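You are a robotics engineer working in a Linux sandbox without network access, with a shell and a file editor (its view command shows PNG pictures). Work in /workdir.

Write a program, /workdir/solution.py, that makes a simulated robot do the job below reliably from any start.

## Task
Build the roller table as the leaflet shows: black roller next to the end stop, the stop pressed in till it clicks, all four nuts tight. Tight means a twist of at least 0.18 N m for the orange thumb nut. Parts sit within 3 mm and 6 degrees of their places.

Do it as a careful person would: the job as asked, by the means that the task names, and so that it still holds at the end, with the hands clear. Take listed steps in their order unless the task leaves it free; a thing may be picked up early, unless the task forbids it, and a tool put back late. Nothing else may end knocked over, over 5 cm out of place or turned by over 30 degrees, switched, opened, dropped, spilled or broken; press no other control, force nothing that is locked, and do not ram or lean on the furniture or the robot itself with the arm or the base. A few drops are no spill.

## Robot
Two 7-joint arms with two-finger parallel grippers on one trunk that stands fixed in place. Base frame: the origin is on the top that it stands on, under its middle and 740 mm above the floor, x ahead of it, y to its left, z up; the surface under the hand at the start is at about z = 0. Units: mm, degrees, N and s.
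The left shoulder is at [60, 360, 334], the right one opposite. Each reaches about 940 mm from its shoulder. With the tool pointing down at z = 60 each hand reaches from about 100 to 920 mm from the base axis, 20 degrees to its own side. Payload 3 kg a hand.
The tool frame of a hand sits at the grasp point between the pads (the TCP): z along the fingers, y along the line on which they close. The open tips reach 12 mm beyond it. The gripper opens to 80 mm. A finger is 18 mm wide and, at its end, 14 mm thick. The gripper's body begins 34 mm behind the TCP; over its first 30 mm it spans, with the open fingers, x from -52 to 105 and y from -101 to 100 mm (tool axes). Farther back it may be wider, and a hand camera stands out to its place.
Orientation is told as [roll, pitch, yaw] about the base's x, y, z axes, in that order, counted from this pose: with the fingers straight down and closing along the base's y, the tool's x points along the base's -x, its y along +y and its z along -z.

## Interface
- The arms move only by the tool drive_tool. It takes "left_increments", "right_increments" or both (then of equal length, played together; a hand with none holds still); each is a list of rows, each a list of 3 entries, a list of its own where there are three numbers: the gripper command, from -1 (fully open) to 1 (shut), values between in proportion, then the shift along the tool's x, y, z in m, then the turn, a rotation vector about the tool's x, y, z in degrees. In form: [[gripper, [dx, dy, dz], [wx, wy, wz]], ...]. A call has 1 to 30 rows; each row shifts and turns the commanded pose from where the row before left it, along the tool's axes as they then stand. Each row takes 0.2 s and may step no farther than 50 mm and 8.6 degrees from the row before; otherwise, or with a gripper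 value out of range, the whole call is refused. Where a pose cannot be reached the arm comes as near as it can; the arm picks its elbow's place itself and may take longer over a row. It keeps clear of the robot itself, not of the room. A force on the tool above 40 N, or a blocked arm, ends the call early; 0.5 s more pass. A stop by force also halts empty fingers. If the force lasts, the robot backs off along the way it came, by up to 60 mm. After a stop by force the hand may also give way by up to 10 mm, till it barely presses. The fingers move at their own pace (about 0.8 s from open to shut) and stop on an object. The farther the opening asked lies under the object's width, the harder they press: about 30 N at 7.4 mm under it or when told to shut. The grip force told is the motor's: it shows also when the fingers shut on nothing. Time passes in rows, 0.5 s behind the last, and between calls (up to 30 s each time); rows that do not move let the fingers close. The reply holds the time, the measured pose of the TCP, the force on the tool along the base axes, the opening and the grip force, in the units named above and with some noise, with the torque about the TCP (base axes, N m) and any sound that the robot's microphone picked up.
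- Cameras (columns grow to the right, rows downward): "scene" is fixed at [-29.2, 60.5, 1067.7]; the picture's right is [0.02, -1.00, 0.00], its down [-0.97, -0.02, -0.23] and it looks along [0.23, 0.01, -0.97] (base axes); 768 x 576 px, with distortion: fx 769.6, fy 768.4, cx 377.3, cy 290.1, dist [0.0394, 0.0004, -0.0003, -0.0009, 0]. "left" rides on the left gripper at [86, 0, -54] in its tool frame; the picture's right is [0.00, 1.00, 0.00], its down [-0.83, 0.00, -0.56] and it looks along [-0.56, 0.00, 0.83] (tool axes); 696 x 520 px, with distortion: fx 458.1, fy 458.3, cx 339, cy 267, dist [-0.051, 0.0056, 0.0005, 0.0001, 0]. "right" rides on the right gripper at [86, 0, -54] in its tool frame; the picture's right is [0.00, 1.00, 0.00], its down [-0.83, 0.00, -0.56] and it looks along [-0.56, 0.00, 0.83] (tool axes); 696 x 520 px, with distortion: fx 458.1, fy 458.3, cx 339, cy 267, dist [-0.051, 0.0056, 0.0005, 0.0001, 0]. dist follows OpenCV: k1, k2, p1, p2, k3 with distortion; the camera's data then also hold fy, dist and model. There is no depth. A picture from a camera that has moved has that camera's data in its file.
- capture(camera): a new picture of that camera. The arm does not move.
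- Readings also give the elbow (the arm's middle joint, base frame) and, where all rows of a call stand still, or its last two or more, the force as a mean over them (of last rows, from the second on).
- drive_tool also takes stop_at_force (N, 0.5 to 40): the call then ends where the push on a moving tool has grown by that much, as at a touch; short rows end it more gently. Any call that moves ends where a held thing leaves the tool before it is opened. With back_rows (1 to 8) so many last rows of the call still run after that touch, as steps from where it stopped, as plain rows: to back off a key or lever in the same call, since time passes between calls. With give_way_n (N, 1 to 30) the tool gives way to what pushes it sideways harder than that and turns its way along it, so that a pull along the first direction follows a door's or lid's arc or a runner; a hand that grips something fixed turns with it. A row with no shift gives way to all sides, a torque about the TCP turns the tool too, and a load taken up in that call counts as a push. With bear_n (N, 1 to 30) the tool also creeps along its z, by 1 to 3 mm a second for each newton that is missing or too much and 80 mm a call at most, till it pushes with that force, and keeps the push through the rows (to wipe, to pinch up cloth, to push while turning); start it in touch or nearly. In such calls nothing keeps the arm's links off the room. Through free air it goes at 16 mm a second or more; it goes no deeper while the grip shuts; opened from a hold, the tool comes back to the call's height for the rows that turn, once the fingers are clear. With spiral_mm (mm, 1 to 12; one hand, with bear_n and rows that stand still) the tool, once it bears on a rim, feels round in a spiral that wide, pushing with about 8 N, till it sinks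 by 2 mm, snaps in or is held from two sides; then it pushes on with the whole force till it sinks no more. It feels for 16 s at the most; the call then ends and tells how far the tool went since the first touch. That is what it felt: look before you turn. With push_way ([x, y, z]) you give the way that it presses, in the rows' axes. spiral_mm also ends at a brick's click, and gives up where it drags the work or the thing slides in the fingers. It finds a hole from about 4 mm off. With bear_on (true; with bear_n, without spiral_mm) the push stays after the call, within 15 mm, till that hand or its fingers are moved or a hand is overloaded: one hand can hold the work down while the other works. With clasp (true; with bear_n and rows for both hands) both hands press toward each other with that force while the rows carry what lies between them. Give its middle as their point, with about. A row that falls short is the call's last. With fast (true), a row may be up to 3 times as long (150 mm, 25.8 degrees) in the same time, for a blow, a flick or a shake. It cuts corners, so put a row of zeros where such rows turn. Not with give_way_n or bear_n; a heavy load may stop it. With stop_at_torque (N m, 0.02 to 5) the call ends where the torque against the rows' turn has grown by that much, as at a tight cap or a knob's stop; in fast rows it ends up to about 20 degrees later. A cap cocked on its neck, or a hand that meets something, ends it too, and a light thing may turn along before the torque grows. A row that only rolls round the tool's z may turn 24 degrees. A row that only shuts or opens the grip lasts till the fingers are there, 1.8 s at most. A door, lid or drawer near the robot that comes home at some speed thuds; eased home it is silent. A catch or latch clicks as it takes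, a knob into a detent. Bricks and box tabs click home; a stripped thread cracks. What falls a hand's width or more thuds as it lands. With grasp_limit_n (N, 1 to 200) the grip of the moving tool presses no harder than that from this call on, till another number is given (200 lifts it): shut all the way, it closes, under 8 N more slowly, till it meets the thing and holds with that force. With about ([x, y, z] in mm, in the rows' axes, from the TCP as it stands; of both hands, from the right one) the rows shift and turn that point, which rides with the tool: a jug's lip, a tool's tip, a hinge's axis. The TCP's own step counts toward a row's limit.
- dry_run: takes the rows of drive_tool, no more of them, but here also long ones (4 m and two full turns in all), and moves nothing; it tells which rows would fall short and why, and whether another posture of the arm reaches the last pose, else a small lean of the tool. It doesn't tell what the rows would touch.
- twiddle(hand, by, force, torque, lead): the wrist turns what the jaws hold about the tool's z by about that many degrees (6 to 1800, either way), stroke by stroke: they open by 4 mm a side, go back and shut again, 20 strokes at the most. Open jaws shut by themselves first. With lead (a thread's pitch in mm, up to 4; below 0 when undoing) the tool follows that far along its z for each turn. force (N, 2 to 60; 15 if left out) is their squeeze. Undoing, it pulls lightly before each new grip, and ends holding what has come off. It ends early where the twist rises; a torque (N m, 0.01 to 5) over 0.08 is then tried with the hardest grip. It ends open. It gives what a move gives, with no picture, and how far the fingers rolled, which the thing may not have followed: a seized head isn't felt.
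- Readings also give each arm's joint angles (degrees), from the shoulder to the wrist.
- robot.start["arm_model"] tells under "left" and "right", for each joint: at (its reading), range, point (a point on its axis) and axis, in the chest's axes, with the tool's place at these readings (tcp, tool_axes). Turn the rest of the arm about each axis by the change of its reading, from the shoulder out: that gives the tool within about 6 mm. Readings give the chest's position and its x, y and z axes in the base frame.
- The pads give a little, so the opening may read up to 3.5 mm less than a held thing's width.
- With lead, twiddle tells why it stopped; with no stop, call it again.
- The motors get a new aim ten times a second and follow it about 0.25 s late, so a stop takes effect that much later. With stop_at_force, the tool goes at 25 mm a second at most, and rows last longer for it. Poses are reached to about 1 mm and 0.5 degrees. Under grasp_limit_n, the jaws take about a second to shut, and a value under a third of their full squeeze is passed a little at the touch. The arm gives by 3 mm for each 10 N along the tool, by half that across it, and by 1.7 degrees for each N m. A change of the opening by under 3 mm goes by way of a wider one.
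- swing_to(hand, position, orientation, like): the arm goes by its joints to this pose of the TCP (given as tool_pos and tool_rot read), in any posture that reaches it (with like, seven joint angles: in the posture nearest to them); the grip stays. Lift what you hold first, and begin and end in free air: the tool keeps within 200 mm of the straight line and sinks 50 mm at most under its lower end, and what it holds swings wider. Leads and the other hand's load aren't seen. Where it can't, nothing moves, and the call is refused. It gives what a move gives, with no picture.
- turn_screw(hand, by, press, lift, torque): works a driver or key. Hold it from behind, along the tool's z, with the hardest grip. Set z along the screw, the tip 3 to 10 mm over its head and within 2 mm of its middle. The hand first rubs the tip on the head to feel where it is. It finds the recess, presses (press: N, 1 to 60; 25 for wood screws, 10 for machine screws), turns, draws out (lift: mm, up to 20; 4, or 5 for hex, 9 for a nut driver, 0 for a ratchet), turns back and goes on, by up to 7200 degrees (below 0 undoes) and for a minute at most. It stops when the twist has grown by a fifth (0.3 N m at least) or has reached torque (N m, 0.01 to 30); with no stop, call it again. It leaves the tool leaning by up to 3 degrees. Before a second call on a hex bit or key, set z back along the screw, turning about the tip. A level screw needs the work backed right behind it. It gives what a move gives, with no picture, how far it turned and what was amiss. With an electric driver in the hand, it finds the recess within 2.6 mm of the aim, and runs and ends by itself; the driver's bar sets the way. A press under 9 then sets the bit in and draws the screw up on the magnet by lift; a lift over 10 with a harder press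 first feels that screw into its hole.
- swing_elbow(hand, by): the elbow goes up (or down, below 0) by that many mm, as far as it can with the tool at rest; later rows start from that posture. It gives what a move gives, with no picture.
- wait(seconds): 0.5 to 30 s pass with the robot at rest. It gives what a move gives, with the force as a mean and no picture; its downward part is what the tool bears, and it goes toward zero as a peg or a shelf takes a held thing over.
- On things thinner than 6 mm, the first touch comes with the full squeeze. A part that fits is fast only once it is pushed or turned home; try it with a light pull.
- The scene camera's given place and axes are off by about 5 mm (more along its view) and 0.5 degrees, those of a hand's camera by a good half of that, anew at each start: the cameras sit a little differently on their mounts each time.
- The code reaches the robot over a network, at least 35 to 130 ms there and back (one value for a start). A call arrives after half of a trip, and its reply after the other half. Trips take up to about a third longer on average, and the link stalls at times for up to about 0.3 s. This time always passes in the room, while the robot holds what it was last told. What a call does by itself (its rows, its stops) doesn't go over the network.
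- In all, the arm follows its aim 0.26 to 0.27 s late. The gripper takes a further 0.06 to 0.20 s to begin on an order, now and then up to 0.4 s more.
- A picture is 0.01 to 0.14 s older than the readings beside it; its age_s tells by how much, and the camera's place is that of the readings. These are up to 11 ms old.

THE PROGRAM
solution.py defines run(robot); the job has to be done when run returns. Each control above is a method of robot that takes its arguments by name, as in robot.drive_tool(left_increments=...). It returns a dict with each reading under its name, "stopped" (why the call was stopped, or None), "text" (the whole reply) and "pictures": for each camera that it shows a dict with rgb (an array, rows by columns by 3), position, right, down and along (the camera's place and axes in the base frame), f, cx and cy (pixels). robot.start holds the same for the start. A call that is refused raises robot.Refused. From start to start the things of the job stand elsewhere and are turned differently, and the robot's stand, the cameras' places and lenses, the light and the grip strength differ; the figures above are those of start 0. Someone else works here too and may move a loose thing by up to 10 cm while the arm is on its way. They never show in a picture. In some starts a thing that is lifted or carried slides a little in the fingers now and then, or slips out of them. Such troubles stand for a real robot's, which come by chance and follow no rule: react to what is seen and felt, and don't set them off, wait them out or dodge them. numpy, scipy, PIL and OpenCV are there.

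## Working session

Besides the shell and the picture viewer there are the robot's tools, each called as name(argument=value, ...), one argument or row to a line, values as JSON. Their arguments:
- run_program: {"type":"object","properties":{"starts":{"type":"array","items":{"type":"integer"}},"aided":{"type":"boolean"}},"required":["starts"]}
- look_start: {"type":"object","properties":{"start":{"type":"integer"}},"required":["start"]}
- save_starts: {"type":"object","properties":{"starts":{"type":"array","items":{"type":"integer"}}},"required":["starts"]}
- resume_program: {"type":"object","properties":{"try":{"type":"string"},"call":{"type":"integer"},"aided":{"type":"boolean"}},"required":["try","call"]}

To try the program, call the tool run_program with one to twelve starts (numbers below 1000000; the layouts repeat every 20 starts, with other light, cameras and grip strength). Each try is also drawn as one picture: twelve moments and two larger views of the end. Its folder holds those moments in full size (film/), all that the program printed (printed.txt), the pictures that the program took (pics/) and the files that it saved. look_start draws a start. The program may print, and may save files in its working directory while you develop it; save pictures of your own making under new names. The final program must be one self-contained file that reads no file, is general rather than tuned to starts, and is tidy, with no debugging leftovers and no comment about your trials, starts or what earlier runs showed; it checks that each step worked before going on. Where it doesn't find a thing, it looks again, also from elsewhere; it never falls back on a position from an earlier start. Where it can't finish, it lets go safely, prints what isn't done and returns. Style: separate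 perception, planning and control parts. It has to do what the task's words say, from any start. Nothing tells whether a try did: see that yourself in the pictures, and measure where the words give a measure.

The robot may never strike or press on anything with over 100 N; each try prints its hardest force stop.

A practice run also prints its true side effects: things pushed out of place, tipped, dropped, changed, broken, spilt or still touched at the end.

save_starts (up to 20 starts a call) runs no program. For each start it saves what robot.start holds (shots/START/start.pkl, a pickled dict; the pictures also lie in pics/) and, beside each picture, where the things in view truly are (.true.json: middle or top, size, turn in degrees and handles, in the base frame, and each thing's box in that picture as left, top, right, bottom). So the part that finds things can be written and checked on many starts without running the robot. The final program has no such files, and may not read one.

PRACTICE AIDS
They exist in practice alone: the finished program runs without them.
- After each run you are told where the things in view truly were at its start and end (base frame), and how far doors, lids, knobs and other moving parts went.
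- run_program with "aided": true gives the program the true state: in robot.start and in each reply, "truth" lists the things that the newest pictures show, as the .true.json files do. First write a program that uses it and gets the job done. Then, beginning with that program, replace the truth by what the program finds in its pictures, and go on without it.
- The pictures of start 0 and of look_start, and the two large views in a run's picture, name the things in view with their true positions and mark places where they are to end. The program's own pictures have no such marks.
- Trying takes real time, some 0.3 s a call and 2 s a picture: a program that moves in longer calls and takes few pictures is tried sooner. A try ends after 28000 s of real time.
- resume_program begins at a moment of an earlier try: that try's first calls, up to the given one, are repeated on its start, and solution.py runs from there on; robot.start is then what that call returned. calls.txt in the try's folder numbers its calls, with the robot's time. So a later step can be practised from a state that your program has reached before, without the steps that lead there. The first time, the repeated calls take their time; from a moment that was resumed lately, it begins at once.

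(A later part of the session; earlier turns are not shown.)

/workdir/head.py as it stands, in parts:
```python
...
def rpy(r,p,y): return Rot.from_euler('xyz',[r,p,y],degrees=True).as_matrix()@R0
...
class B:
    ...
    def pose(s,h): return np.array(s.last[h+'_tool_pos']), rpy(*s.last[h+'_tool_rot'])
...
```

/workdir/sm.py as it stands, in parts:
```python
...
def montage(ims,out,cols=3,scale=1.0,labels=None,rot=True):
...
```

```bash
cd /workdir; cat solution.py | sed -n 1,400p; cat sm.py; cat pr.sh; cat shots/0/pics/*scene*.true.json | head -c 5000; ls shots/0 shots/0/pics
```

```text
import numpy as np, pickle, os, json, time
from scipy.spatial.transform import Rotation as Rot
np.set_printoptions(precision=2,suppress=True,linewidth=200)
R0=np.diag([-1.,1,-1])
def rpy(r,p,y): return Rot.from_euler('xyz',[r,p,y],degrees=True).as_matrix()@R0
def rot(a,t):
    K=np.array([[0,-a[2],a[1]],[a[2],0,-a[0]],[-a[1],a[0],0]]); return np.eye(3)+np.sin(t)*K+(1-np.cos(t))*K@K
class Kin:
    def __init__(s,start,h):
        m=start['arm_model'][h]; c=np.array(start['chest position'])
        s.at=np.array(m['at']); s.rng=np.array(m['range']); s.pt=np.array(m['point'])+c
        s.ax=np.array(m['axis']); s.ax/=np.linalg.norm(s.ax,axis=1)[:,None]
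        s.tcp=np.array(m['tcp'])+c; s.R=np.array(m['tool_axes']).T
    def fk(s,q):
        R=np.eye(3); t=np.zeros(3); P=[];A=[]
        for i in range(7):
            P.append(R@s.pt[i]+t);A.append(R@s.ax[i])
            Ri=rot(s.ax[i],np.radians(q[i]-s.at[i])); t=t+R@(s.pt[i]-Ri@s.pt[i]); R=R@Ri
        return R@s.tcp+t,R@s.R,np.array(P),np.array(A)
    def ik(s,p,R,q,fix=None,it=60):
        q=np.array(q,float)
        for k in range(it):
            pp,RR,P,A=s.fk(q)
            e=np.r_[(p-pp)/300,Rot.from_matrix(R@RR.T).as_rotvec()]
            if np.linalg.norm(e)<1e-4: return q
            J=np.vstack([np.cross(A,pp-P).T/300,A.T])
            if fix is not None: J[:,fix]=0
            d=J.T@np.linalg.solve(J@J.T+1e-4*np.eye(6),e)
            d*=min(1,0.4/np.abs(d).max())
            q=np.clip(q+np.degrees(d),s.rng[:,0],s.rng[:,1])
        return None
class B:
    def __init__(s,robot):
        s.r=robot; s.last=robot.start; s.g={'left':-1,'right':-1}; s.K={h:Kin(robot.start,h) for h in s.g}; s.shots=[]
    def pose(s,h): return np.array(s.last[h+'_tool_pos']), rpy(*s.last[h+'_tool_rot'])
    def std(s,h,p,R):
        sh=s.K[h].pt[0]; az=np.degrees(np.arctan2(p[1]-sh[1],p[0]-sh[0]))*s.K[h].ax[0][2]
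        return s.K[h].ik(np.array(p,float),R,[az,0,0,130,0,50,0],fix=2)
    def go(s,h,p,R,step=40,quiet=False,**kw):
        p0,Ra=s.pose(h); p=np.array(p,float)
        rv=Rot.from_matrix(Ra.T@R).as_rotvec()
        n=int(max(1,np.ceil(np.linalg.norm(p-p0)/step),np.ceil(np.degrees(np.linalg.norm(rv))/8)))
        rows=[]
        for i in range(n):
            Ri=Ra@Rot.from_rotvec(rv*i/n).as_matrix()
            rows.append([s.g[h],(Ri.T@(p-p0)/n/1000).tolist(),np.degrees(rv/n).tolist()])
        s.last=s.r.drive_tool(**{h+'_increments':rows},**kw)
        pp,RR=s.pose(h); q=s.std(h,p,R)
        if not quiet: print('go',h,p.round(),'err',pp-p,np.degrees(Rot.from_matrix(RR@R.T).as_rotvec()),s.last['stopped'],np.round(s.last[h+'_joint angles']),None if q is None else q.round())
    def rows(s,h,rows,**kw):
        s.last=s.r.drive_tool(**{h+'_increments':rows},**kw); s.show(h)
    def show(s,h,tag=''):
        l=s.last
        extra=[x for x in l['text'].split('\n') if not x.startswith(('left_','right_','chest','clock','left joints','right joints','stops so far','stopped in'))]
        print(tag,l['clock'],l[h+'_tool_pos'],l[h+'_tool_rot'],'F',l[h+'_ft_force'],'T',l[h+'_ft_torque'],'gap',l[h+'_finger_gap'],l[h+'_grip_force'],(l['stopped'] or '')[:70],extra)
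    def shot(s,h,tag=''):
        pic=s.r.capture(camera=h)['pictures'][h]
        s.shots.append(dict(hand=h,tag=tag,pic=pic,pose=s.pose(h),gap=s.last[h+'_finger_gap'],q=s.last[h+'_joint angles'])); pickle.dump(s.shots,open('shots.pkl','wb'))
    def view(s,h,target,dist,R,tag=''):
        c=np.array(target,float)-dist*(R@np.array([-0.56,0,0.83]))
        s.go(h,c-R@np.array([86,0,-54.]),R); s.r.wait(seconds=0.5); s.last=s.r.wait(seconds=0.5); s.shot(h,tag)
    def grip(s,h,gap,n=1,**kw):
        s.g[h]=1-gap/40; s.rows(h,[[s.g[h],[0,0,0],[0,0,0]]]*n,**kw)
    def fine(s,h,p,R,**kw):
        s.go(h,p,R,quiet=True,**kw)
        for k in range(3):
            if np.abs(s.pose(h)[0]-p).max()<0.45 or s.last['stopped']: break
            s.go(h,p,R,quiet=True)
        print('fine',k,np.array(p),s.pose(h)[0]-p,np.degrees(Rot.from_matrix(s.pose(h)[1]@R.T).as_rotvec()),np.round(s.last[h+'_joint angles']),s.last['stopped'])
    def shift(s,h,d,n=1,**kw):
        R=s.pose(h)[1]; s.rows(h,[[s.g[h],(R.T@np.array(d,float)/n/1000).tolist(),[0,0,0]]]*n,**kw)
FY=-90.37
def FP(u,v,z): return np.array([296.75,124.16,0])+Rot.from_euler('z',FY,degrees=True).apply([u,v,z])
def run(robot):
    b=B(robot); h='right'
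    b.go('left',[450,480,340],rpy(0,0,0))
    b.go(h,[400,-100,200],rpy(0,0,0))
    c=np.array([300.,60,130]); b.last=robot.swing_to(hand=h,position=c.tolist(),orientation=[0,0,0],like=b.std(h,c,rpy(0,0,0)).tolist()); b.show(h); print(b.last[h+'_joint angles'])
    rng=np.random.default_rng(1); log=[]; R=rpy(0,0,0)
    def step(d,n=1,w=0,**kw):
        nonlocal c,R
        d=np.array(d,float); c=c+d
        b.last=robot.drive_tool(**{h+'_increments':[[-1,(R.T@d/n/1000).tolist(),[0,0,0]]]*n+[[-1,[0,0,0],[0,0,0]]]*w},**kw)
        print(c,np.array(b.last[h+'_tool_pos'])-c,b.last[h+'_tool_rot'],b.last[h+'_joint angles'],b.last['clock'])
    for k in range(8): step([0.25,0,0])
    for k in range(8): step([0,0.25,0])
    for k in range(4): step([-0.25,0,0])
    print('vertical')
    for k in range(4): step([0,0,-5],5)
    for k in range(3): step([0,0,-5],5,stop_at_force=5)
    for k in range(3): step([0,0,20],1)
    print('random')
    for k in range(8): step(rng.uniform(-8,8,3),1,2)
    r=robot.dry_run(right_increments=[[-1,[0,-0.2,0],[0,0,0]],[-1,[0.1,-0.15,0.1],[0,0,0]],[-1,[0,0,-0.1],[0,0,0]]]); print(r)
    b.go(h,[260,-150,110],rpy(0,0,0))
    b.go(h,[330,-100,150],rpy(0,0,0)); print(b.last[h+'_elbow'])
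    b.last=robot.swing_elbow(hand=h,by=200); b.show(h); print(b.last[h+'_joint angles'],b.last[h+'_elbow'])
    b.go(h,[280,-260,100],rpy(0,35,0));b.go(h,[205,-286,60],rpy(0,35,27)); b.show(h)
    b.go(h,[330,-200,150],rpy(0,20,0))
    b.go(h,[300,-700,330],rpy(0,0,-50)); h='left'
    b.go(h,[350,100,340],rpy(0,0,0));b.go(h,[260,-150,150],rpy(0,0,0)); b.go(h,[261,-286,110],rpy(0,0,0));b.show(h); b.go(h,[205,-286,70],rpy(0,0,0)); b.show(h)
import sys,pickle,numpy as np
from PIL import Image, ImageDraw
def montage(ims,out,cols=3,scale=1.0,labels=None,rot=True):
    ims=[Image.fromarray(np.ascontiguousarray(i[::-1,::-1] if rot else i)) for i in ims]
    if scale!=1: ims=[i.resize((int(i.width*scale),int(i.height*scale)),Image.LANCZOS) for i in ims]
    w=max(i.width for i in ims);h=max(i.height for i in ims)
    W=Image.new('RGB',(w*min(cols,len(ims)),h*((len(ims)+cols-1)//cols)))
    for k,i in enumerate(ims):
        ImageDraw.Draw(i).text((4,4),str(labels[k] if labels else k),fill=(255,255,0))
        W.paste(i,((k%cols)*w,(k//cols)*h))
    W.save(out)
if __name__=='__main__':
    S=pickle.load(open(sys.argv[1],'rb')); idx=eval(sys.argv[2]) if len(sys.argv)>2 else range(len(S))
    sc=float(sys.argv[3]) if len(sys.argv)>3 else 1; cols=int(sys.argv[4]) if len(sys.argv)>4 else 3
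    montage([S[i]['pic']['rgb'] for i in idx],'pics/a.png',cols,sc,[f"{i} {S[i]['hand']} {S[i]['tag']}" for i in idx])
#!/bin/bash
cat $(ls -d runs/* | tail -1)/printed.txt
{"time_s": 0.0, "things": [{"name": "roller table frame", "centre": [297.0, 126.0, 36.0], "size": [290.0, 125.0, 71.0], "yaw": -90.0, "tilt": 0, "foot_top_z": [0.0, 71.0], "box": [226, 191, 434, 285]}, {"name": "silver roller", "centre": [271.0, 537.0, 21.0], "size": [25.0, 87.0, 25.0], "yaw": -90.0, "tilt": 0, "foot_top_z": [9.0, 34.0], "box": [25, 218, 50, 275]}, {"name": "silver roller", "centre": [270.0, 473.0, 21.0], "size": [25.0, 87.0, 25.0], "yaw": -90.0, "tilt": 0, "foot_top_z": [9.0, 34.0], "box": [72, 218, 96, 280]}, {"name": "silver roller", "centre": [270.0, 409.0, 21.0], "size": [25.0, 87.0, 25.0], "yaw": -90.0, "tilt": 0, "foot_top_z": [9.0, 34.0], "box": [118, 220, 142, 280]}, {"name": "silver roller", "centre": [270.0, 345.0, 21.0], "size": [25.0, 87.0, 25.0], "yaw": -90.0, "tilt": 0, "foot_top_z": [9.0, 34.0], "box": [164, 221, 187, 282]}, {"name": "silver roller", "centre": [232.0, -79.0, 21.0], "size": [25.0, 87.0, 25.0], "yaw": -90.0, "tilt": 0, "foot_top_z": [9.0, 34.0], "box": [467, 255, 485, 315]}, {"name": "black brake roller", "centre": [232.0, -139.0, 21.0], "size": [25.0, 87.0, 25.0], "yaw": -90.0, "tilt": 0, "foot_top_z": [9.0, 34.0], "box": [510, 255, 529, 317]}, {"name": "purple guide rail", "centre": [336.0, 441.0, 14.0], "size": [240.0, 18.0, 12.0], "yaw": -90.0, "tilt": 0, "foot_top_z": [8.0, 20.0], "box": [49, 198, 199, 216]}, {"name": "purple guide rail", "centre": [330.0, -180.0, 14.0], "size": [240.0, 18.0, 12.0], "yaw": -90.0, "tilt": 0, "foot_top_z": [8.0, 20.0], "box": [461, 211, 631, 230]}, {"name": "orange thumb nut", "centre": [206.0, -234.0, 16.0], "size":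 [26.0, 26.0, 15.0], "yaw": -90.0, "tilt": 0, "foot_top_z": [8.0, 23.0], "box": [577, 296, 598, 315]}, {"name": "orange thumb nut", "centre": [206.0, -289.0, 16.0], "size": [26.0, 26.0, 15.0], "yaw": -90.0, "tilt": 0, "foot_top_z": [8.0, 23.0], "box": [617, 297, 637, 317]}, {"name": "orange thumb nut", "centre": [262.0, -234.0, 16.0], "size": [26.0, 26.0, 15.0], "yaw": -90.0, "tilt": 0, "foot_top_z": [8.0, 23.0], "box": [576, 257, 596, 276]}, {"name": "orange thumb nut", "centre": [262.0, -289.0, 16.0], "size": [26.0, 26.0, 15.0], "yaw": -90.0, "tilt": 0, "foot_top_z": [8.0, 23.0], "box": [615, 258, 636, 278]}, {"name": "pink end stop", "centre": [234.0, -185.0, 33.0], "size": [12.0, 46.0, 50.0], "yaw": -90.0, "tilt": 0, "foot_top_z": [8.0, 58.0], "box": [546, 262, 563, 302]}, {"name": "leaflet", "centre": [513.0, 252.0, 133.0], "size": [420.0, 193.0, 265.0], "yaw": -93.0, "tilt": 0, "foot_top_z": [0.0, 265.0], "box": [61, -5, 398, 170]}, {"name": "right parts board of the roller table", "centre": [264.0, -179.0, 8.0], "size": [270.0, 170.0, 16.0], "yaw": -90.0, "tilt": 0, "foot_top_z": [0.0, 16.0], "box": [449, 207, 644, 329]}]}shots/0:
pics
start.pkl

shots/0/pics:
000_left.json
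000_left.png
000_left.true.json
000_right.json
000_right.png
000_right.true.json
000_scene.json
000_scene.png
000_scene.true.json
```

```bash
cd /workdir; python3 - <<'E'
import json,glob
for s in range(20):
    T={}
    seen=[]
    for c in ('scene','left','right'):
        for t in json.load(open(f'shots/{s}/pics/000_{c}.true.json'))['things']:
            k=(t['name'],tuple(t['centre']))
            if k not in T: T[k]=t
    print(s,' | '.join(f"{k[0].split()[-1][:4] if 'board' not in k[0] else k[0][:1]+'B'}({k[1][0]:.0f},{k[1][1]:.0f},{t['yaw']:.0f})" for k,t in T.items()))
E
python3 sm.py runs/005_start0/shots.pkl "range(12)" 0.6 4; python3 -c "
import pickle
for r in ('003','004','005'):
    S=pickle.load(open(f'runs/{r}_start0/shots.pkl','rb')); print(r,[(i,s['hand'][0],s['tag']) for i,s in enumerate(S)])"
```

```text
0 fram(297,126,-90) | roll(271,537,-90) | roll(270,473,-90) | roll(270,409,-90) | roll(270,345,-90) | roll(232,-79,-90) | roll(232,-139,-90) | rail(336,441,-90) | rail(330,-180,-90) | nut(206,-234,-90) | nut(206,-289,-90) | nut(262,-234,-90) | nut(262,-289,-90) | stop(234,-185,-90) | leaf(513,252,-93) | rB(264,-179,-90)
1 fram(283,136,-91) | roll(289,537,-89) | roll(290,473,-89) | roll(291,409,-89) | roll(293,345,-89) | roll(230,-76,-90) | roll(230,-136,-90) | rail(357,442,-89) | rail(329,-176,-90) | nut(205,-231,-90) | nut(205,-286,-90) | nut(261,-231,-90) | nut(261,-286,-90) | stop(233,-182,-90) | leaf(544,137,-90) | rB(263,-176,-90)
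2 fram(251,135,-83) | roll(257,548,-90) | roll(256,484,-90) | roll(256,420,-90) | roll(256,356,-90) | roll(230,-76,-90) | roll(230,-136,-90) | rail(322,451,-90) | rail(329,-176,-90) | nut(205,-231,-90) | nut(205,-286,-90) | nut(261,-231,-90) | nut(261,-286,-90) | stop(233,-182,-90) | leaf(535,199,-79) | lB(256,452,-90)
3 fram(256,143,-85) | roll(251,552,-88) | roll(254,488,-88) | roll(257,424,-88) | roll(260,360,-88) | roll(230,-76,-90) | roll(230,-136,-90) | rail(321,459,-88) | rail(329,-176,-90) | nut(205,-231,-90) | nut(205,-286,-90) | nut(261,-231,-90) | nut(261,-286,-90) | stop(233,-182,-90) | leaf(497,226,-96) | rB(263,-176,-90)
4 fram(265,123,-93) | roll(288,544,-100) | roll(278,481,-100) | roll(267,418,-100) | roll(256,355,-100) | roll(246,-76,-92) | roll(244,-136,-92) | rail(337,438,-100) | rail(341,-180,-92) | nut(216,-230,-92) | nut(214,-285,-92) | nut(272,-232,-92) | nut(270,-287,-92) | stop(245,-182,-92) | leaf(505,78,-92) | lB(272,450,-100)
5 fram(265,136,-86) | roll(282,410,-93) | roll(279,346,-93) | roll(238,-76,-88) | roll(240,-136,-88) | rail(350,439,-93) | rail(341,-172,-88) | nut(219,-232,-88) | nut(222,-287,-88) | nut(275,-229,-88) | nut(277,-284,-88) | stop(245,-182,-88) | leaf(522,118,-94) | rB(275,-174,-88)
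6 fram(310,143,-94) | roll(283,543,-88) | roll(286,479,-88) | roll(289,415,-88) | roll(292,351,-88) | roll(230,-76,-90) | roll(230,-136,-90) | rail(353,450,-88) | rail(329,-176,-90) | nut(205,-231,-90) | nut(205,-286,-90) | nut(261,-231,-90) | nut(261,-286,-90) | stop(233,-182,-90) | leaf(502,85,-89)
003 [(0, 'l', 'frame'), (1, 'l', 'frame'), (2, 'l', 'frame'), (3, 'l', 'frame'), (4, 'l', 'frame'), (5, 'l', 'frame'), (6, 'l', 'frame'), (7, 'l', 'frame'), (8, 'l', 'rboard'), (9, 'l', 'rboard'), (10, 'l', 'rboard'), (11, 'l', 'rboard'), (12, 'l', 'rboard'), (13, 'l', 'rboard'), (14, 'l', 'frame'), (15, 'l', 'lboard'), (16, 'l', 'lboard'), (17, 'r', 'frame'), (18, 'r', 'frame'), (19, 'r', 'frame'), (20, 'r', 'frame'), (21, 'r', 'frame'), (22, 'r', 'frame'), (23, 'r', 'frame'), (24, 'r', 'fingers'), (25, 'r', 'fingers'), (26, 'r', 'fingers'), (27, 'r', 'fingers'), (28, 'r', 'fingers')]
004 [(0, 'l', 'pre'), (1, 'l', 'at'), (2, 'l', 'held'), (3, 'l', 'lift'), (4, 'l', 'over'), (5, 'l', 'touch'), (6, 'l', 'in'), (7, 'l', 'out'), (8, 'l', 'at'), (9, 'l', 'held'), (10, 'l', 'over'), (11, 'l', 'touch'), (12, 'l', 'out'), (13, 'l', 'at'), (14, 'l', 'held'), (15, 'l', 'over'), (16, 'l', 'touch'), (17, 'l', 'out'), (18, 'l', 'at'), (19, 'l', 'held'), (20, 'l', 'over'), (21, 'l', 'touch'), (22, 'l', 'out'), (23, 'l', 'end')]
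005 [(0, 'l', 'in'), (1, 'l', 'held'), (2, 'l', 'over'), (3, 'l', 'touch'), (4, 'l', 'out'), (5, 'l', 'held'), (6, 'l', 'over'), (7, 'l', 'touch'), (8, 'l', 'out'), (9, 'l', 'held'), (10, 'l', 'over'), (11, 'l', 'touch'), (12, 'l', 'touch'), (13, 'l', 'touch'), (14, 'l', 'touch'), (15, 'l', 'end'), (16, 'l', 'held'), (17, 'l', 'over'), (18, 'l', 'touch'), (19, 'l', 'out'), (20, 'l', 'held'), (21, 'l', 'over'), (22, 'l', 'touch'), (23, 'l', 'tw')]Traceback (most recent call last):
  File "<stdin>", line 9, in <module>
  File "<stdin>", line 9, in <genexpr>
KeyError: 'yaw'
```

View /workdir/start0/pics/000_scene.png

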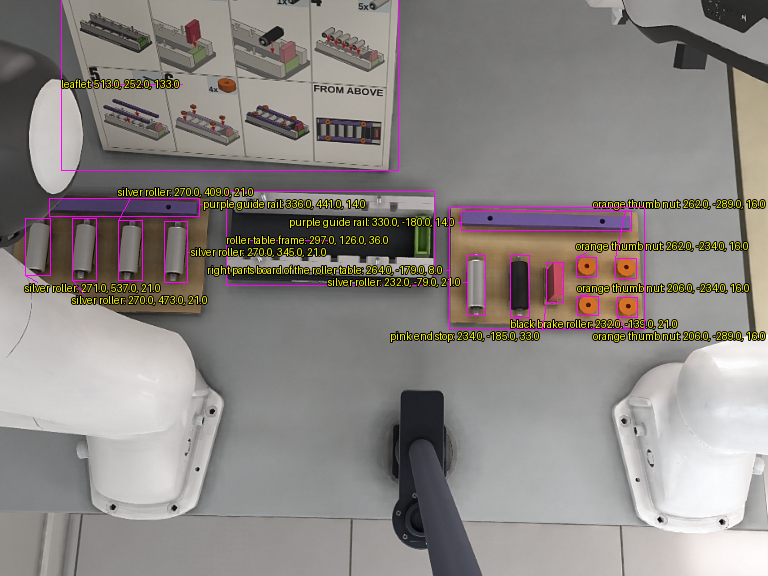

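View /workdir/pics/a.png

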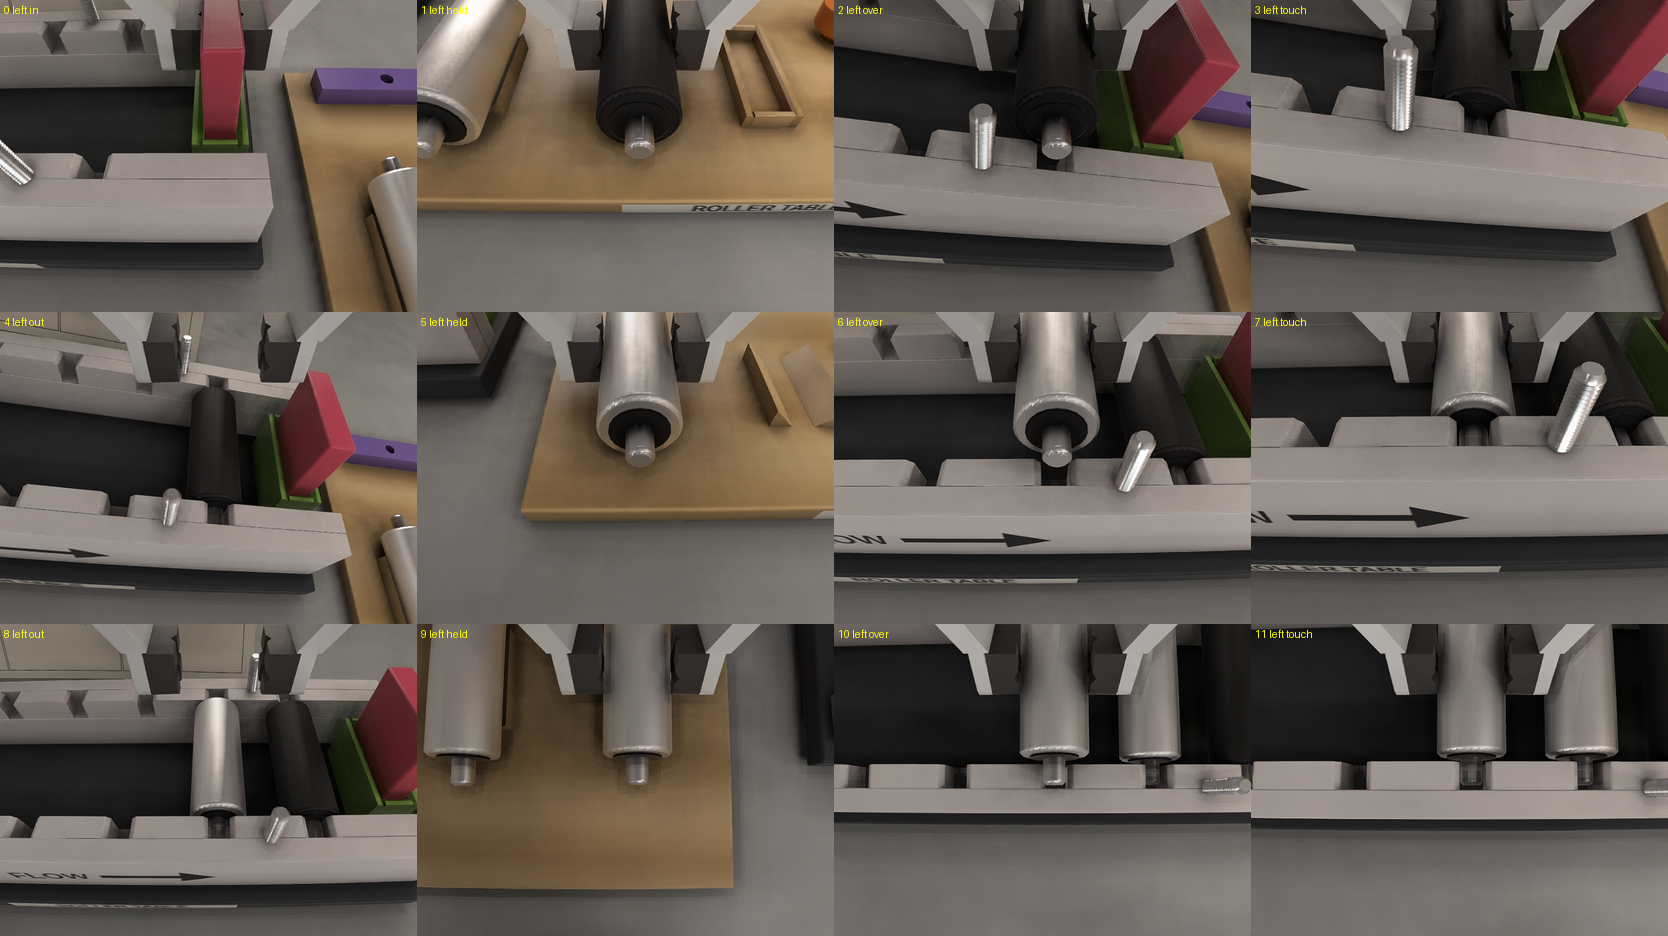

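```bash
cd /workdir; python3 - <<'E'
import json,glob
for s in range(20):
    T={}
    for c in ('scene','left','right'):
        for t in json.load(open(f'shots/{s}/pics/000_{c}.true.json'))['things']:
            if 'yaw' not in t: continue
            k=(t['name'],tuple(t['centre']))
            if k not in T: T[k]=t
    def f(sub,i=None):
        L=[(k[1][0],k[1][1],t['yaw']) for k,t in T.items() if sub in k[0]]
        return ' '.join(f"({a:.0f},{b:.0f},{c:.0f})" for a,b,c in L)
    print(s,'F',f('frame'),'rail',f('rail'),'stop',f('stop'),'leaf',f('leaflet'),'B',f('board'))
E
python3 sm.py runs/005_start0/shots.pkl "range(15,24)" 0.7 3
```

```text
0 F (297,126,-90) rail (336,441,-90) (330,-180,-90) stop (234,-185,-90) leaf (513,252,-93) B (264,-179,-90)
1 F (283,136,-91) rail (357,442,-89) (329,-176,-90) stop (233,-182,-90) leaf (544,137,-90) B (263,-176,-90)
2 F (251,135,-83) rail (322,451,-90) (329,-176,-90) stop (233,-182,-90) leaf (535,199,-79) B (256,452,-90)
3 F (256,143,-85) rail (321,459,-88) (329,-176,-90) stop (233,-182,-90) leaf (497,226,-96) B (263,-176,-90)
4 F (265,123,-93) rail (337,438,-100) (341,-180,-92) stop (245,-182,-92) leaf (505,78,-92) B (272,450,-100)
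5 F (265,136,-86) rail (350,439,-93) (341,-172,-88) stop (245,-182,-88) leaf (522,118,-94) B (275,-174,-88)
6 F (310,143,-94) rail (353,450,-88) (329,-176,-90) stop (233,-182,-90) leaf (502,85,-89) B 
7 F (265,136,-98) rail (313,446,-89) (329,-176,-90) stop (233,-182,-90) leaf (533,97,-93) B (263,-176,-90)
8 F (296,133,-104) rail (324,456,-86) (329,-176,-90) stop (233,-182,-90) leaf (517,216,-88) B (263,-176,-90) (258,452,-86)
9 F (272,133,-79) rail (361,454,-93) (329,-176,-90) stop (233,-182,-90) leaf (508,17,-98) B (295,457,-93)
10 F (258,140,-93) rail (328,443,-96) (329,-176,-90) stop (233,-182,-90) leaf (514,212,-86) B 
11 F (302,131,-98) rail (336,465,-85) (329,-176,-90) stop (233,-182,-90) leaf (543,141,-93) B 
12 F (280,127,-85) rail (322,464,-76) (329,-176,-90) stop (233,-182,-90) leaf (504,232,-93) B (263,-176,-90)
13 F (296,140,-87) rail (329,444,-90) (329,-176,-90) stop (233,-182,-90) leaf (541,139,-91) B (263,444,-90)
14 F (278,133,-86) rail (324,449,-91) (329,-176,-90) stop (233,-182,-90) leaf (513,247,-98) B 
15 F (256,130,-88) rail (345,449,-96) (329,-176,-90) stop (233,-182,-90) leaf (551,137,-101) B (280,456,-96)
16 F (297,127,-97) rail (320,453,-87) (329,-176,-90) stop (233,-182,-90) leaf (546,113,-96) B (263,-176,-90)
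17 F (273,133,-99) rail (341,448,-91) (329,-176,-90) stop (233,-182,-90) leaf (552,133,-98) B (263,-176,-90) (275,449,-91)
18 F (275,141,-91) rail (344,464,-87) (334,-177,-91) stop (238,-182,-91) leaf (551,85,-103) B (268,-176,-91)
19 F (291,139,-81) rail (346,452,-91) (329,-176,-90) stop (233,-182,-90) leaf (515,36,-85) B (263,-176,-90)
```

View /workdir/pics/a.png

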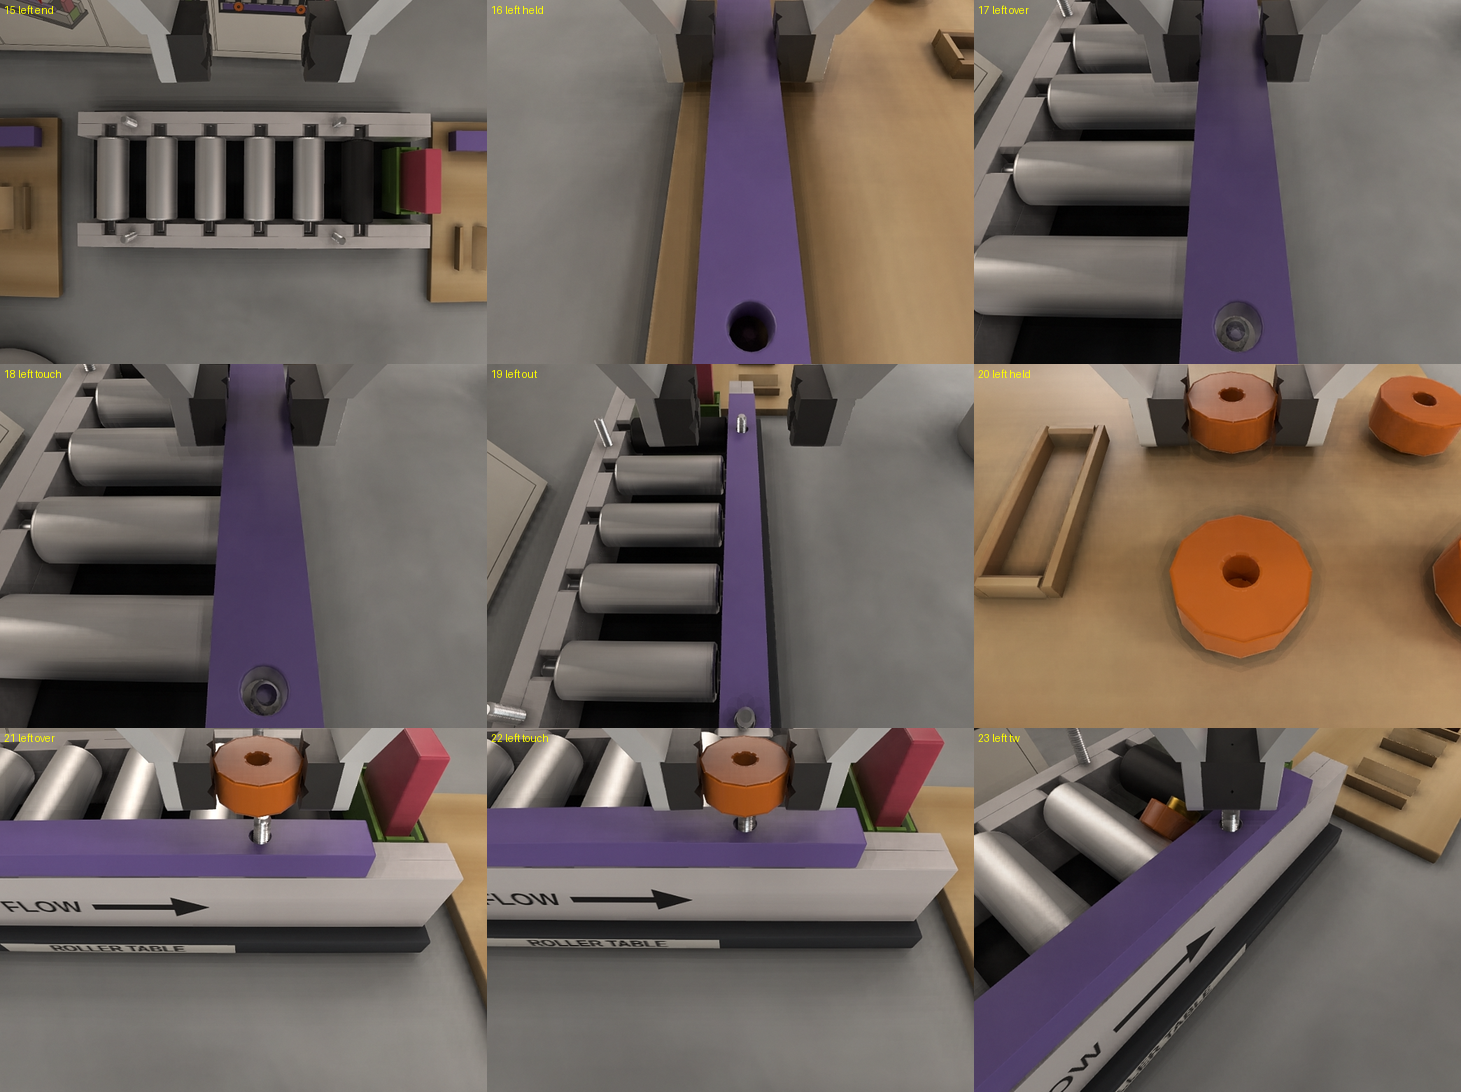

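```bash
cd /workdir; tail -25 runs/005_start0/calls.txt | cut -c1-260; tail -25 runs/005_start0/printed.txt | cut -c1-300; ls runs/005_start0
```

```text
138 158.8 s drive_tool
139 158.9 s capture
140 160.4 s drive_tool
141 161.4 s drive_tool
142 161.5 s capture
143 162.5 s drive_tool
144 165.6 s drive_tool
145 169.1 s drive_tool
146 170.1 s drive_tool
147 171.9 s drive_tool
148 171.9 s capture
149 173.6 s drive_tool
150 175.9 s drive_tool
151 176.9 s drive_tool
152 177.7 s drive_tool
153 178.7 s drive_tool
154 179.5 s drive_tool
155 179.6 s capture
156 182.0 s drive_tool
157 182.1 s capture
158 205.2 s twiddle
159 268.2 s twiddle
160 322.0 s twiddle
161 324.1 s twiddle
162 324.2 s capture
 151.5 [330.1, -175.8, 22.8] [-0.2, -0.2, -90.3] F [0.5, 0.9, 0.6] T [0.05, -0.01, 0.02] gap 17.4 29.7  []
 152.8 [330.5, -174.2, 111.4] [-0.3, -0.2, -90.2] F [0.3, 0.0, 0.2] T [0.03, 0.03, 0.0] gap 17.4 30.1  []
go left [253. 144. 112.] err [-0.68 -1.14  1.  ] [ 0.1   0.1  -0.03] None [ 10. -18.  51. 174.  39.  23. -68.] None
fine 1 [252.88 143.94  90.  ] [-0.28  0.16  0.4 ] [ 0.1   0.1  -0.03] [  4. -10.  55. 174.  34.  14. -64.] None
 158.8 [253.5, 143.2, 84.5] [-0.1, -0.2, -90.4] F [-0.9, -1.0, -0.4] T [0.01, 0.03, 0.01] gap 17.4 30.3 stopped in row 5 (left hand): the force on the tool changed by as much []
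 160.4 [253.3, 144.1, 84.4] [-0.1, 0.3, -90.4] F [0.7, -0.5, 1.2] T [0.07, 0.01, 0.01] gap 28.3 0.0  []
 161.4 [253.4, 143.9, 136.0] [0.1, 0.0, -90.4] F [0.4, -0.2, 0.2] T [0.0, 0.0, 0.02] gap 28.3 0.2  []
NUT
 162.5 [253.3, 143.9, 135.8] [0.0, 0.1, -90.4] F [-0.3, -0.5, 0.3] T [0.0, -0.02, 0.01] gap 42.3 0.0  []
go left [280.   0. 130.] err [ 0.4 -0.3 -1.2] [0.   0.   0.07] None [-35. -22. 100. 150.  42.  34.  28.] [ 59.   2.   0. 152.  -0.  26.  58.]
go left [ 262. -234.  100.] err [-0.4  8.5  1.3] [ 0.2  -0.   -0.03] None [-92. -32. 162. 111.  15.  39.  61.] [ 71.  32.   0. 110.  -0.  38.  71.]
fine 0 [ 262 -234   22] [-0.2  0.2 -0.4] [ 0.    0.1  -0.03] [-84. -46. 155. 106.  32.  35.  51.] None
 171.9 [262.3, -233.7, 21.7] [-0.4, 0.0, -0.4] F [0.3, 0.3, -0.6] T [0.01, 0.03, -0.01] gap 25.3 29.9  []
 173.6 [262.8, -233.8, 84.8] [-0.4, 0.0, -0.4] F [0.3, 0.1, 0.0] T [0.0, -0.03, -0.03] gap 25.3 29.9  ['left hand out of reach, approached as far as the arm can: row 3 (row 3: the arm would meet the other arm; short by 28.0 mm and 0.0 degrees)']
go left [252.  60. 112.] err [-1.13 -0.65  0.3 ] [ 0.3   0.1  -0.13] None [-65.   6. 118. 164. -17.  21.  69.] [ 57.  -3.   0. 164.  -0.  19.  57.]
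fine 2 [252.33  59.95  90.  ] [-0.63  0.45  0.4 ] [0.   0.1  0.07] [-56.  -4. 116. 164.  13.  15.  48.] None
 182.0 [252.5, 59.5, 84.2] [0.0, 0.1, -0.2] F [0.0, -1.9, 0.4] T [-0.06, -0.01, -0.02] gap 25.3 29.8 stopped in row 9 (left hand): the force on the tool changed by as much []
 205.2 [251.5, 59.0, 81.2] [-0.3, 0.2, -60.0] F [0.1, -0.4, 0.6] T [0.01, -0.02, 0.04] gap 5.3 15.3 the grip shut on nothing ['fingers rolled: 240.0', 'strokes: 2', 'stopped: the grip shut on nothing']
[-46.3, -13.3, 113.9, 160.7, 42.4, 18.6, -32.7] ['stopped', 'text', 'clock', 'chest position', 'chest axes', 'fingers rolled', 'strokes', 'pictures']
 268.2 [251.8, 57.8, 81.0] [0.6, -0.4, 118.9] F [0.7, -0.6, 0.3] T [0.02, 0.0, 0.0] gap 12.5 0.1  ['fingers rolled: 1080.0', 'strokes: 7']
[-69.7, -6.3, 132.3, 162.3, 20.8, 14.8, -198.5] ['stopped', 'text', 'clock', 'chest position', 'chest axes', 'fingers rolled', 'strokes', 'pictures']
 322.0 [251.2, 58.0, 83.5] [-0.2, 0.1, -51.4] F [-0.6, -0.1, 0.6] T [-0.03, 0.0, 0.01] gap 0.0 23.5 the force on the tool passed its limit at 40 N (the readings are from  ['stopped: the force on the tool passed its limit at 40 N (the readings are from after the stop); the commanded pose is now the m
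[-34.0, -25.5, 105.3, 158.2, 61.3, 28.5, -36.6] ['stopped', 'text', 'clock', 'chest position', 'chest axes', 'stops so far', 'fingers rolled', 'strokes', 'pictures']
 324.1 [251.2, 58.0, 83.7] [-0.2, 0.1, -51.4] F [-0.1, -0.7, -0.2] T [0.0, -0.03, -0.01] gap 0.0 23.2 the jaws are shut, and hold nothing ['fingers rolled: 0.0', 'strokes: 0', 'stopped: the jaws are shut, and hold nothing']
[-33.9, -25.5, 105.2, 158.2, 61.3, 28.5, -36.6] ['stopped', 'text', 'clock', 'chest position', 'chest axes', 'stops so far', 'fingers rolled', 'strokes', 'pictures']
calls.txt
film
film.png
pics
printed.txt
shots.pkl
solution.py
```

```bash
cd /workdir; time python3 kin.py; python3 -c "
import pickle
st=pickle.load(open('shots/0/start.pkl','rb'));print(st['arm_model']['right']); print([k for k in st])"
```

```text
[240.08054377 174.05760048 110.32953297] vs 239.9, 173.9, 110.0
[296.88126342 -19.33387444  99.36746749] vs 296.8, -19.5, 99.1
right (205, -286, 18) 11
    7 [  51.   17.   -7.  167.  149.    4. -104.] [[174.0, -234.0, 613.0], [227.0, -201.0, 225.0]]
    7 [  53.   17.   -8.  167.  147.    4. -102.] [[171.0, -231.0, 613.0], [223.0, -200.0, 225.0]]
    7 [ 57.  17. -10. 167. 145.   5. -97.] [[164.0, -227.0, 613.0], [216.0, -199.0, 225.0]]
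    6 [ 63.  17. -14. 168. 141.   6. -91.] [[153.0, -219.0, 614.0], [206.0, -198.0, 225.0]]
right (205, -286, 100) 3
    3 [ 129.   12. -118.  171. -143.  -18. -204.] [[99.0, -292.0, 651.0], [285.0, -322.0, 307.0]]
    0 [ -34.   -6.   53.  168. -164.  -16. -177.] [[111.0, -315.0, 654.0], [293.0, -281.0, 307.0]]
    0 [ 127.   13. -117.  172. -140.  -19. -209.] [[96.0, -286.0, 650.0], [282.0, -329.0, 307.0]]
right (261, -231, 18) 56
    14 [  31.   21.  -10.  154. -143.   -6. -195.] [[230.0, -274.0, 600.0], [346.0, -254.0, 225.0]]
    9 [ 86.  20. -29. 165. 105.  10. -47.] [[112.0, -188.0, 607.0], [201.0, -167.0, 225.0]]
    8 [ -27.   21.   34.  166. -105.   12.  111.] [[239.0, -398.0, 605.0], [292.0, -313.0, 225.0]]
    7 [-71. -27. 132. 167. 104.  20. -41.] [[56.0, -160.0, 592.0], [194.0, -174.0, 225.0]]
right (233, -182, 50) 34
    12 [  33.   17.   21.  152.  152.  -13. -100.] [[183.0, -245.0, 614.0], [248.0, -95.0, 257.0]]
    3 [145.  27. -71. 171.  90.  25. -14.] [[-30.0, -201.0, 605.0], [148.0, -161.0, 257.0]]
    3 [149.  33. -73. 171.  92.  31. -14.] [[-64.0, -194.0, 586.0], [148.0, -161.0, 257.0]]
    3 [-27. -42. 105. 171.  95.  40. -13.] [[-107.0, -187.0, 556.0], [147.0, -162.0, 257.0]]
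left (260, 345, 25) 17
    8 [  30.   15.   -5.  166.  127.    2. -101.] [[204.0, 284.0, 617.0], [277.0, 259.0, 232.0]]
    7 [ -19.   15.    3.  165. -128.    1.  112.] [[216.0, 409.0, 617.0], [293.0, 427.0, 232.0]]
    7 [ -19.   15.    3.  165. -128.    1.  112.] [[216.0, 409.0, 617.0], [293.0, 426.0, 232.0]]
    6 [ -18.   16.    2.  165. -129.    1.  113.] [[217.0, 408.0, 617.0], [294.0, 426.0, 232.0]]
left (260, 345, 110) 11
    3 [  90.   25. -103.  168. -123.  -30.  113.] [[141.0, 240.0, 627.0], [294.0, 426.0, 317.0]]
    3 [  95.    6.  -98.  161. -161.  -20. -200.] [[139.0, 328.0, 650.0], [342.0, 376.0, 317.0]]
    2 [ -81.   27.  102.  169.  121.  -31. -103.] [[159.0, 472.0, 624.0], [279.0, 259.0, 317.0]]
    2 [  90.   27. -102.  169. -121.  -31.  111.] [[141.0, 234.0, 624.0], [292.0, 427.0, 317.0]]
left (260, 537, 25) 61
    18 [ -26.   22.  -30.  156. -115.  -12.   60.] [[207.0, 479.0, 601.0], [216.0, 613.0, 232.0]]
    15 [ -20.   22.  -37.  159. -102.  -14.   47.] [[213.0, 469.0, 601.0], [200.0, 602.0, 232.0]]
    11 [ -36.   23.  -13.  148. -153.  -11.  106.] [[208.0, 490.0, 594.0], [284.0, 622.0, 232.0]]
    10 [  91.  -18. -154.  164.  -91.    8.   27.] [[98.0, 526.0, 613.0], [181.0, 577.0, 232.0]]
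left (215, 230, 80) 13
    12 [  -6.    9.   57.  162.  150.  -15. -100.] [[160.0, 301.0, 640.0], [231.0, 143.0, 287.0]]
    10 [  82.    8.  -52.  162. -154.  -15. -175.] [[137.0, 274.0, 640.0], [303.0, 222.0, 287.0]]
    8 [   1.    8.   47.  161.  156.  -15. -109.] [[157.0, 297.0, 639.0], [243.0, 147.0, 287.0]]
    7 [156. -14. -99. 167. 128. -18. -73.] [[175.0, 323.0, 637.0], [189.0, 146.0, 287.0]]
left (320, 450, 15) 55
    22 [-28.  24.  22. 152. 122. -10. -40.] [[250.0, 424.0, 592.0], [376.0, 382.0, 222.0]]
    18 [-24.  25.  14. 147. 146. -11. -68.] [[256.0, 426.0, 587.0], [402.0, 417.0, 222.0]]
    17 [-30.  23.  27. 157. 104. -10. -19.] [[244.0, 424.0, 596.0], [349.0, 367.0, 222.0]]
    14 [-40.  24.  36. 160.  90. -14.  -6.] [[237.0, 445.0, 595.0], [330.0, 362.0, 222.0]]
left (320, 450, 100) 28
    8 [-151.  -16.  123.  150. -146.  -25. -148.] [[208.0, 357.0, 625.0], [366.0, 525.0, 307.0]]
    6 [ 126.  -13. -139.  148.  158.  -24.  -84.] [[181.0, 435.0, 628.0], [407.0, 440.0, 307.0]]
    6 [  16.   13.  -41.  148. -158.  -24. -135.] [[202.0, 376.0, 628.0], [383.0, 512.0, 307.0]]
    5 [  15.   13.  -40.  148. -159.  -24. -134.] [[201.0, 377.0, 628.0], [384.0, 511.0, 307.0]]
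{'at': [6.22, -13.25, 6.44, 142.43, 1.9, 50.76, 11.29], 'range': [[-164.0, 164.0], [-99.0, 99.0], [-164.0, 164.0], [6.0, 174.0], [-164.0, 164.0], [-33.0, 179.0], [-209.0, 119.0]], 'point': [[60.0, -360.0, 0.0], [60.0, -360.0, 0.0], [-12.0, -367.8, 307.6], [66.3, -350.0, 326.4], [408.6, -278.9, 147.4], [408.6, -278.9, 147.4], [494.9, -261.7, 40.4]], 'axis': [[0.0, 0.0, 1.0], [-0.1083, 0.9941, 0.0], [-0.2279, -0.0248, 0.9734], [-0.2162, 0.976, -0.0257], [0.7595, 0.1516, -0.6326], [-0.1957, 0.9807, 0.0], [0.0, -0.0001, -1.0]], 'slides': [False, False, False, False, False, False, False], 'tcp': [494.9, -261.7, -59.6], 'tool_axes': [[-1.0, 0.0, 0.0], [0.0, 1.0, -0.0001], [0.0, -0.0001, -1.0]]}
['stopped', 'text', 'clock', 'left_tool_pos', 'left_tool_rot', 'left_ft_force', 'left_ft_torque', 'left_finger_gap', 'left_grip_force', 'left_joint angles', 'left_elbow', 'right_tool_pos', 'right_tool_rot', 'right_ft_force', 'right_ft_torque', 'right_finger_gap', 'right_grip_force', 'right_joint angles', 'right_elbow', 'chest position', 'chest axes', 'pictures', 'arm_model']
real	0m10.846s
user	0m10.896s
sys	0m0.037s
```

```bash
cd /workdir; python3 - <<'E'
import pickle
from sm import montage
ims=[pickle.load(open(f'shots/{s}/start.pkl','rb'))['pictures']['left']['rgb'] for s in range(20)]
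montage(ims,'pics/a.png',5,0.42)
E
```

```text
(no output)
```

View /workdir/pics/a.png

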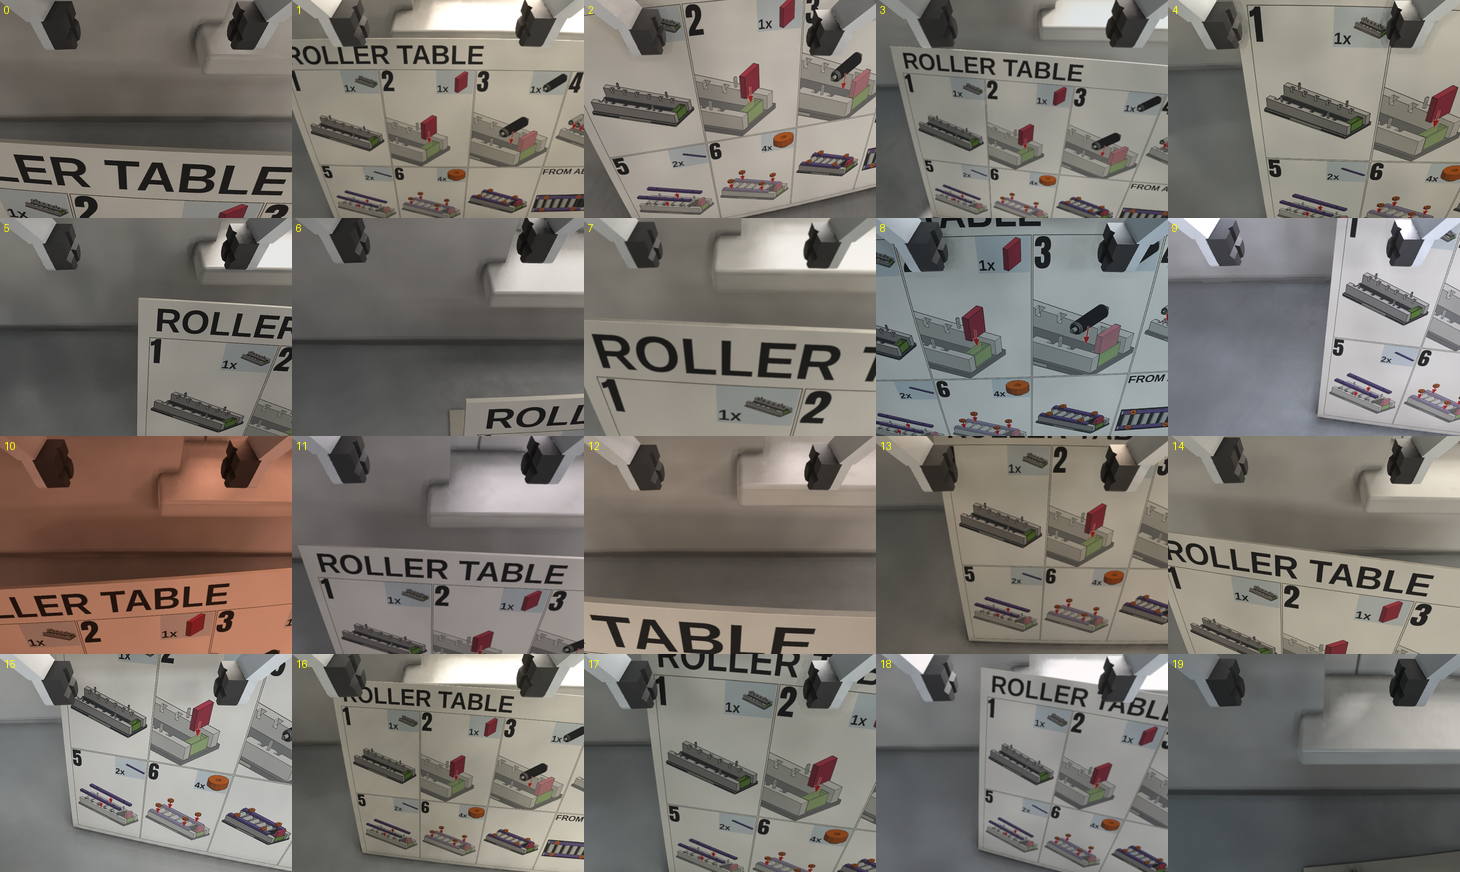

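```bash
cd /workdir; cat head.py > solution.py; cat >> solution.py <<'E'
def run(robot):
    b=B(robot); T={}
    def shot(h,tag):
        r=robot.capture(camera=h); tr=r.get('truth')
        b.shots.append(dict(hand=h,tag=tag,pic=r['pictures'][h],pose=b.pose(h),gap=b.last[h+'_finger_gap'],truth=tr))
        L=tr['things'] if isinstance(tr,dict) else tr
        for t in L:
            if 'yaw' in t: T.setdefault(t['name'],{})[tuple(np.round(np.array(t['centre'][:2])/25))]=t
    def go(h,p,R): b.go(h,p,R,quiet=True)
    def view(h,c,d,R,tag):
        c=np.array(c,float)-d*(R@np.array([-0.56,0,0.83])); go(h,c-R@np.array([86,0,-54.]),R); shot(h,tag)
    def get(n): return [np.array(t['centre']) for t in T.get(n,{}).values()]
    for h in ('left','right'):
        p,R=b.pose(h); go(h,[p[0],p[1],max(p[2],340)],R)
    D=rpy(0,34,0)
    go('right',[400,-450,340],D)
    go('left',[350,450,340],D); shot('left','high')
    go('left',[350,130,340],D); shot('left','high')
    f=get('roller table frame')[0]
    view('left',f,240,D,'frame'); view('left',f,200,rpy(0,12,40),'frame'); view('left',f,200,rpy(0,12,-40),'frame')
    go('left',[320,300,200],D)
    view('left',[290,450,20],240,D,'board')
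    for r in sorted([r for r in get('silver roller') if r[1]>250],key=lambda r:r[1])[:4:3]:
        R=rpy(0,30,0); go('left',r-60*R[:,2],R); shot('left','pre')
    go('left',[350,450,200],D); go('left',[400,500,340],D)
    go('right',[350,-170,340],D); shot('right','high')
    go('right',[350,130,340],D); shot('right','high')
    view('right',f,240,D,'frame'); view('right',f,200,rpy(0,12,40),'frame'); view('right',f,200,rpy(0,12,-40),'frame')
    go('right',[320,-50,200],D)
    view('right',[270,-180,20],240,D,'board')
    for r in get('pink end stop')[:1]+get('black brake roller')[:1]+get('orange thumb nut')[:1]:
        R=rpy(0,34,20); go('right',np.r_[r[:2],60]-50*R[:,2],R); shot('right','pre')
    pickle.dump(b.shots,open('shots.pkl','wb'))
E
```

```text
(no output)
```

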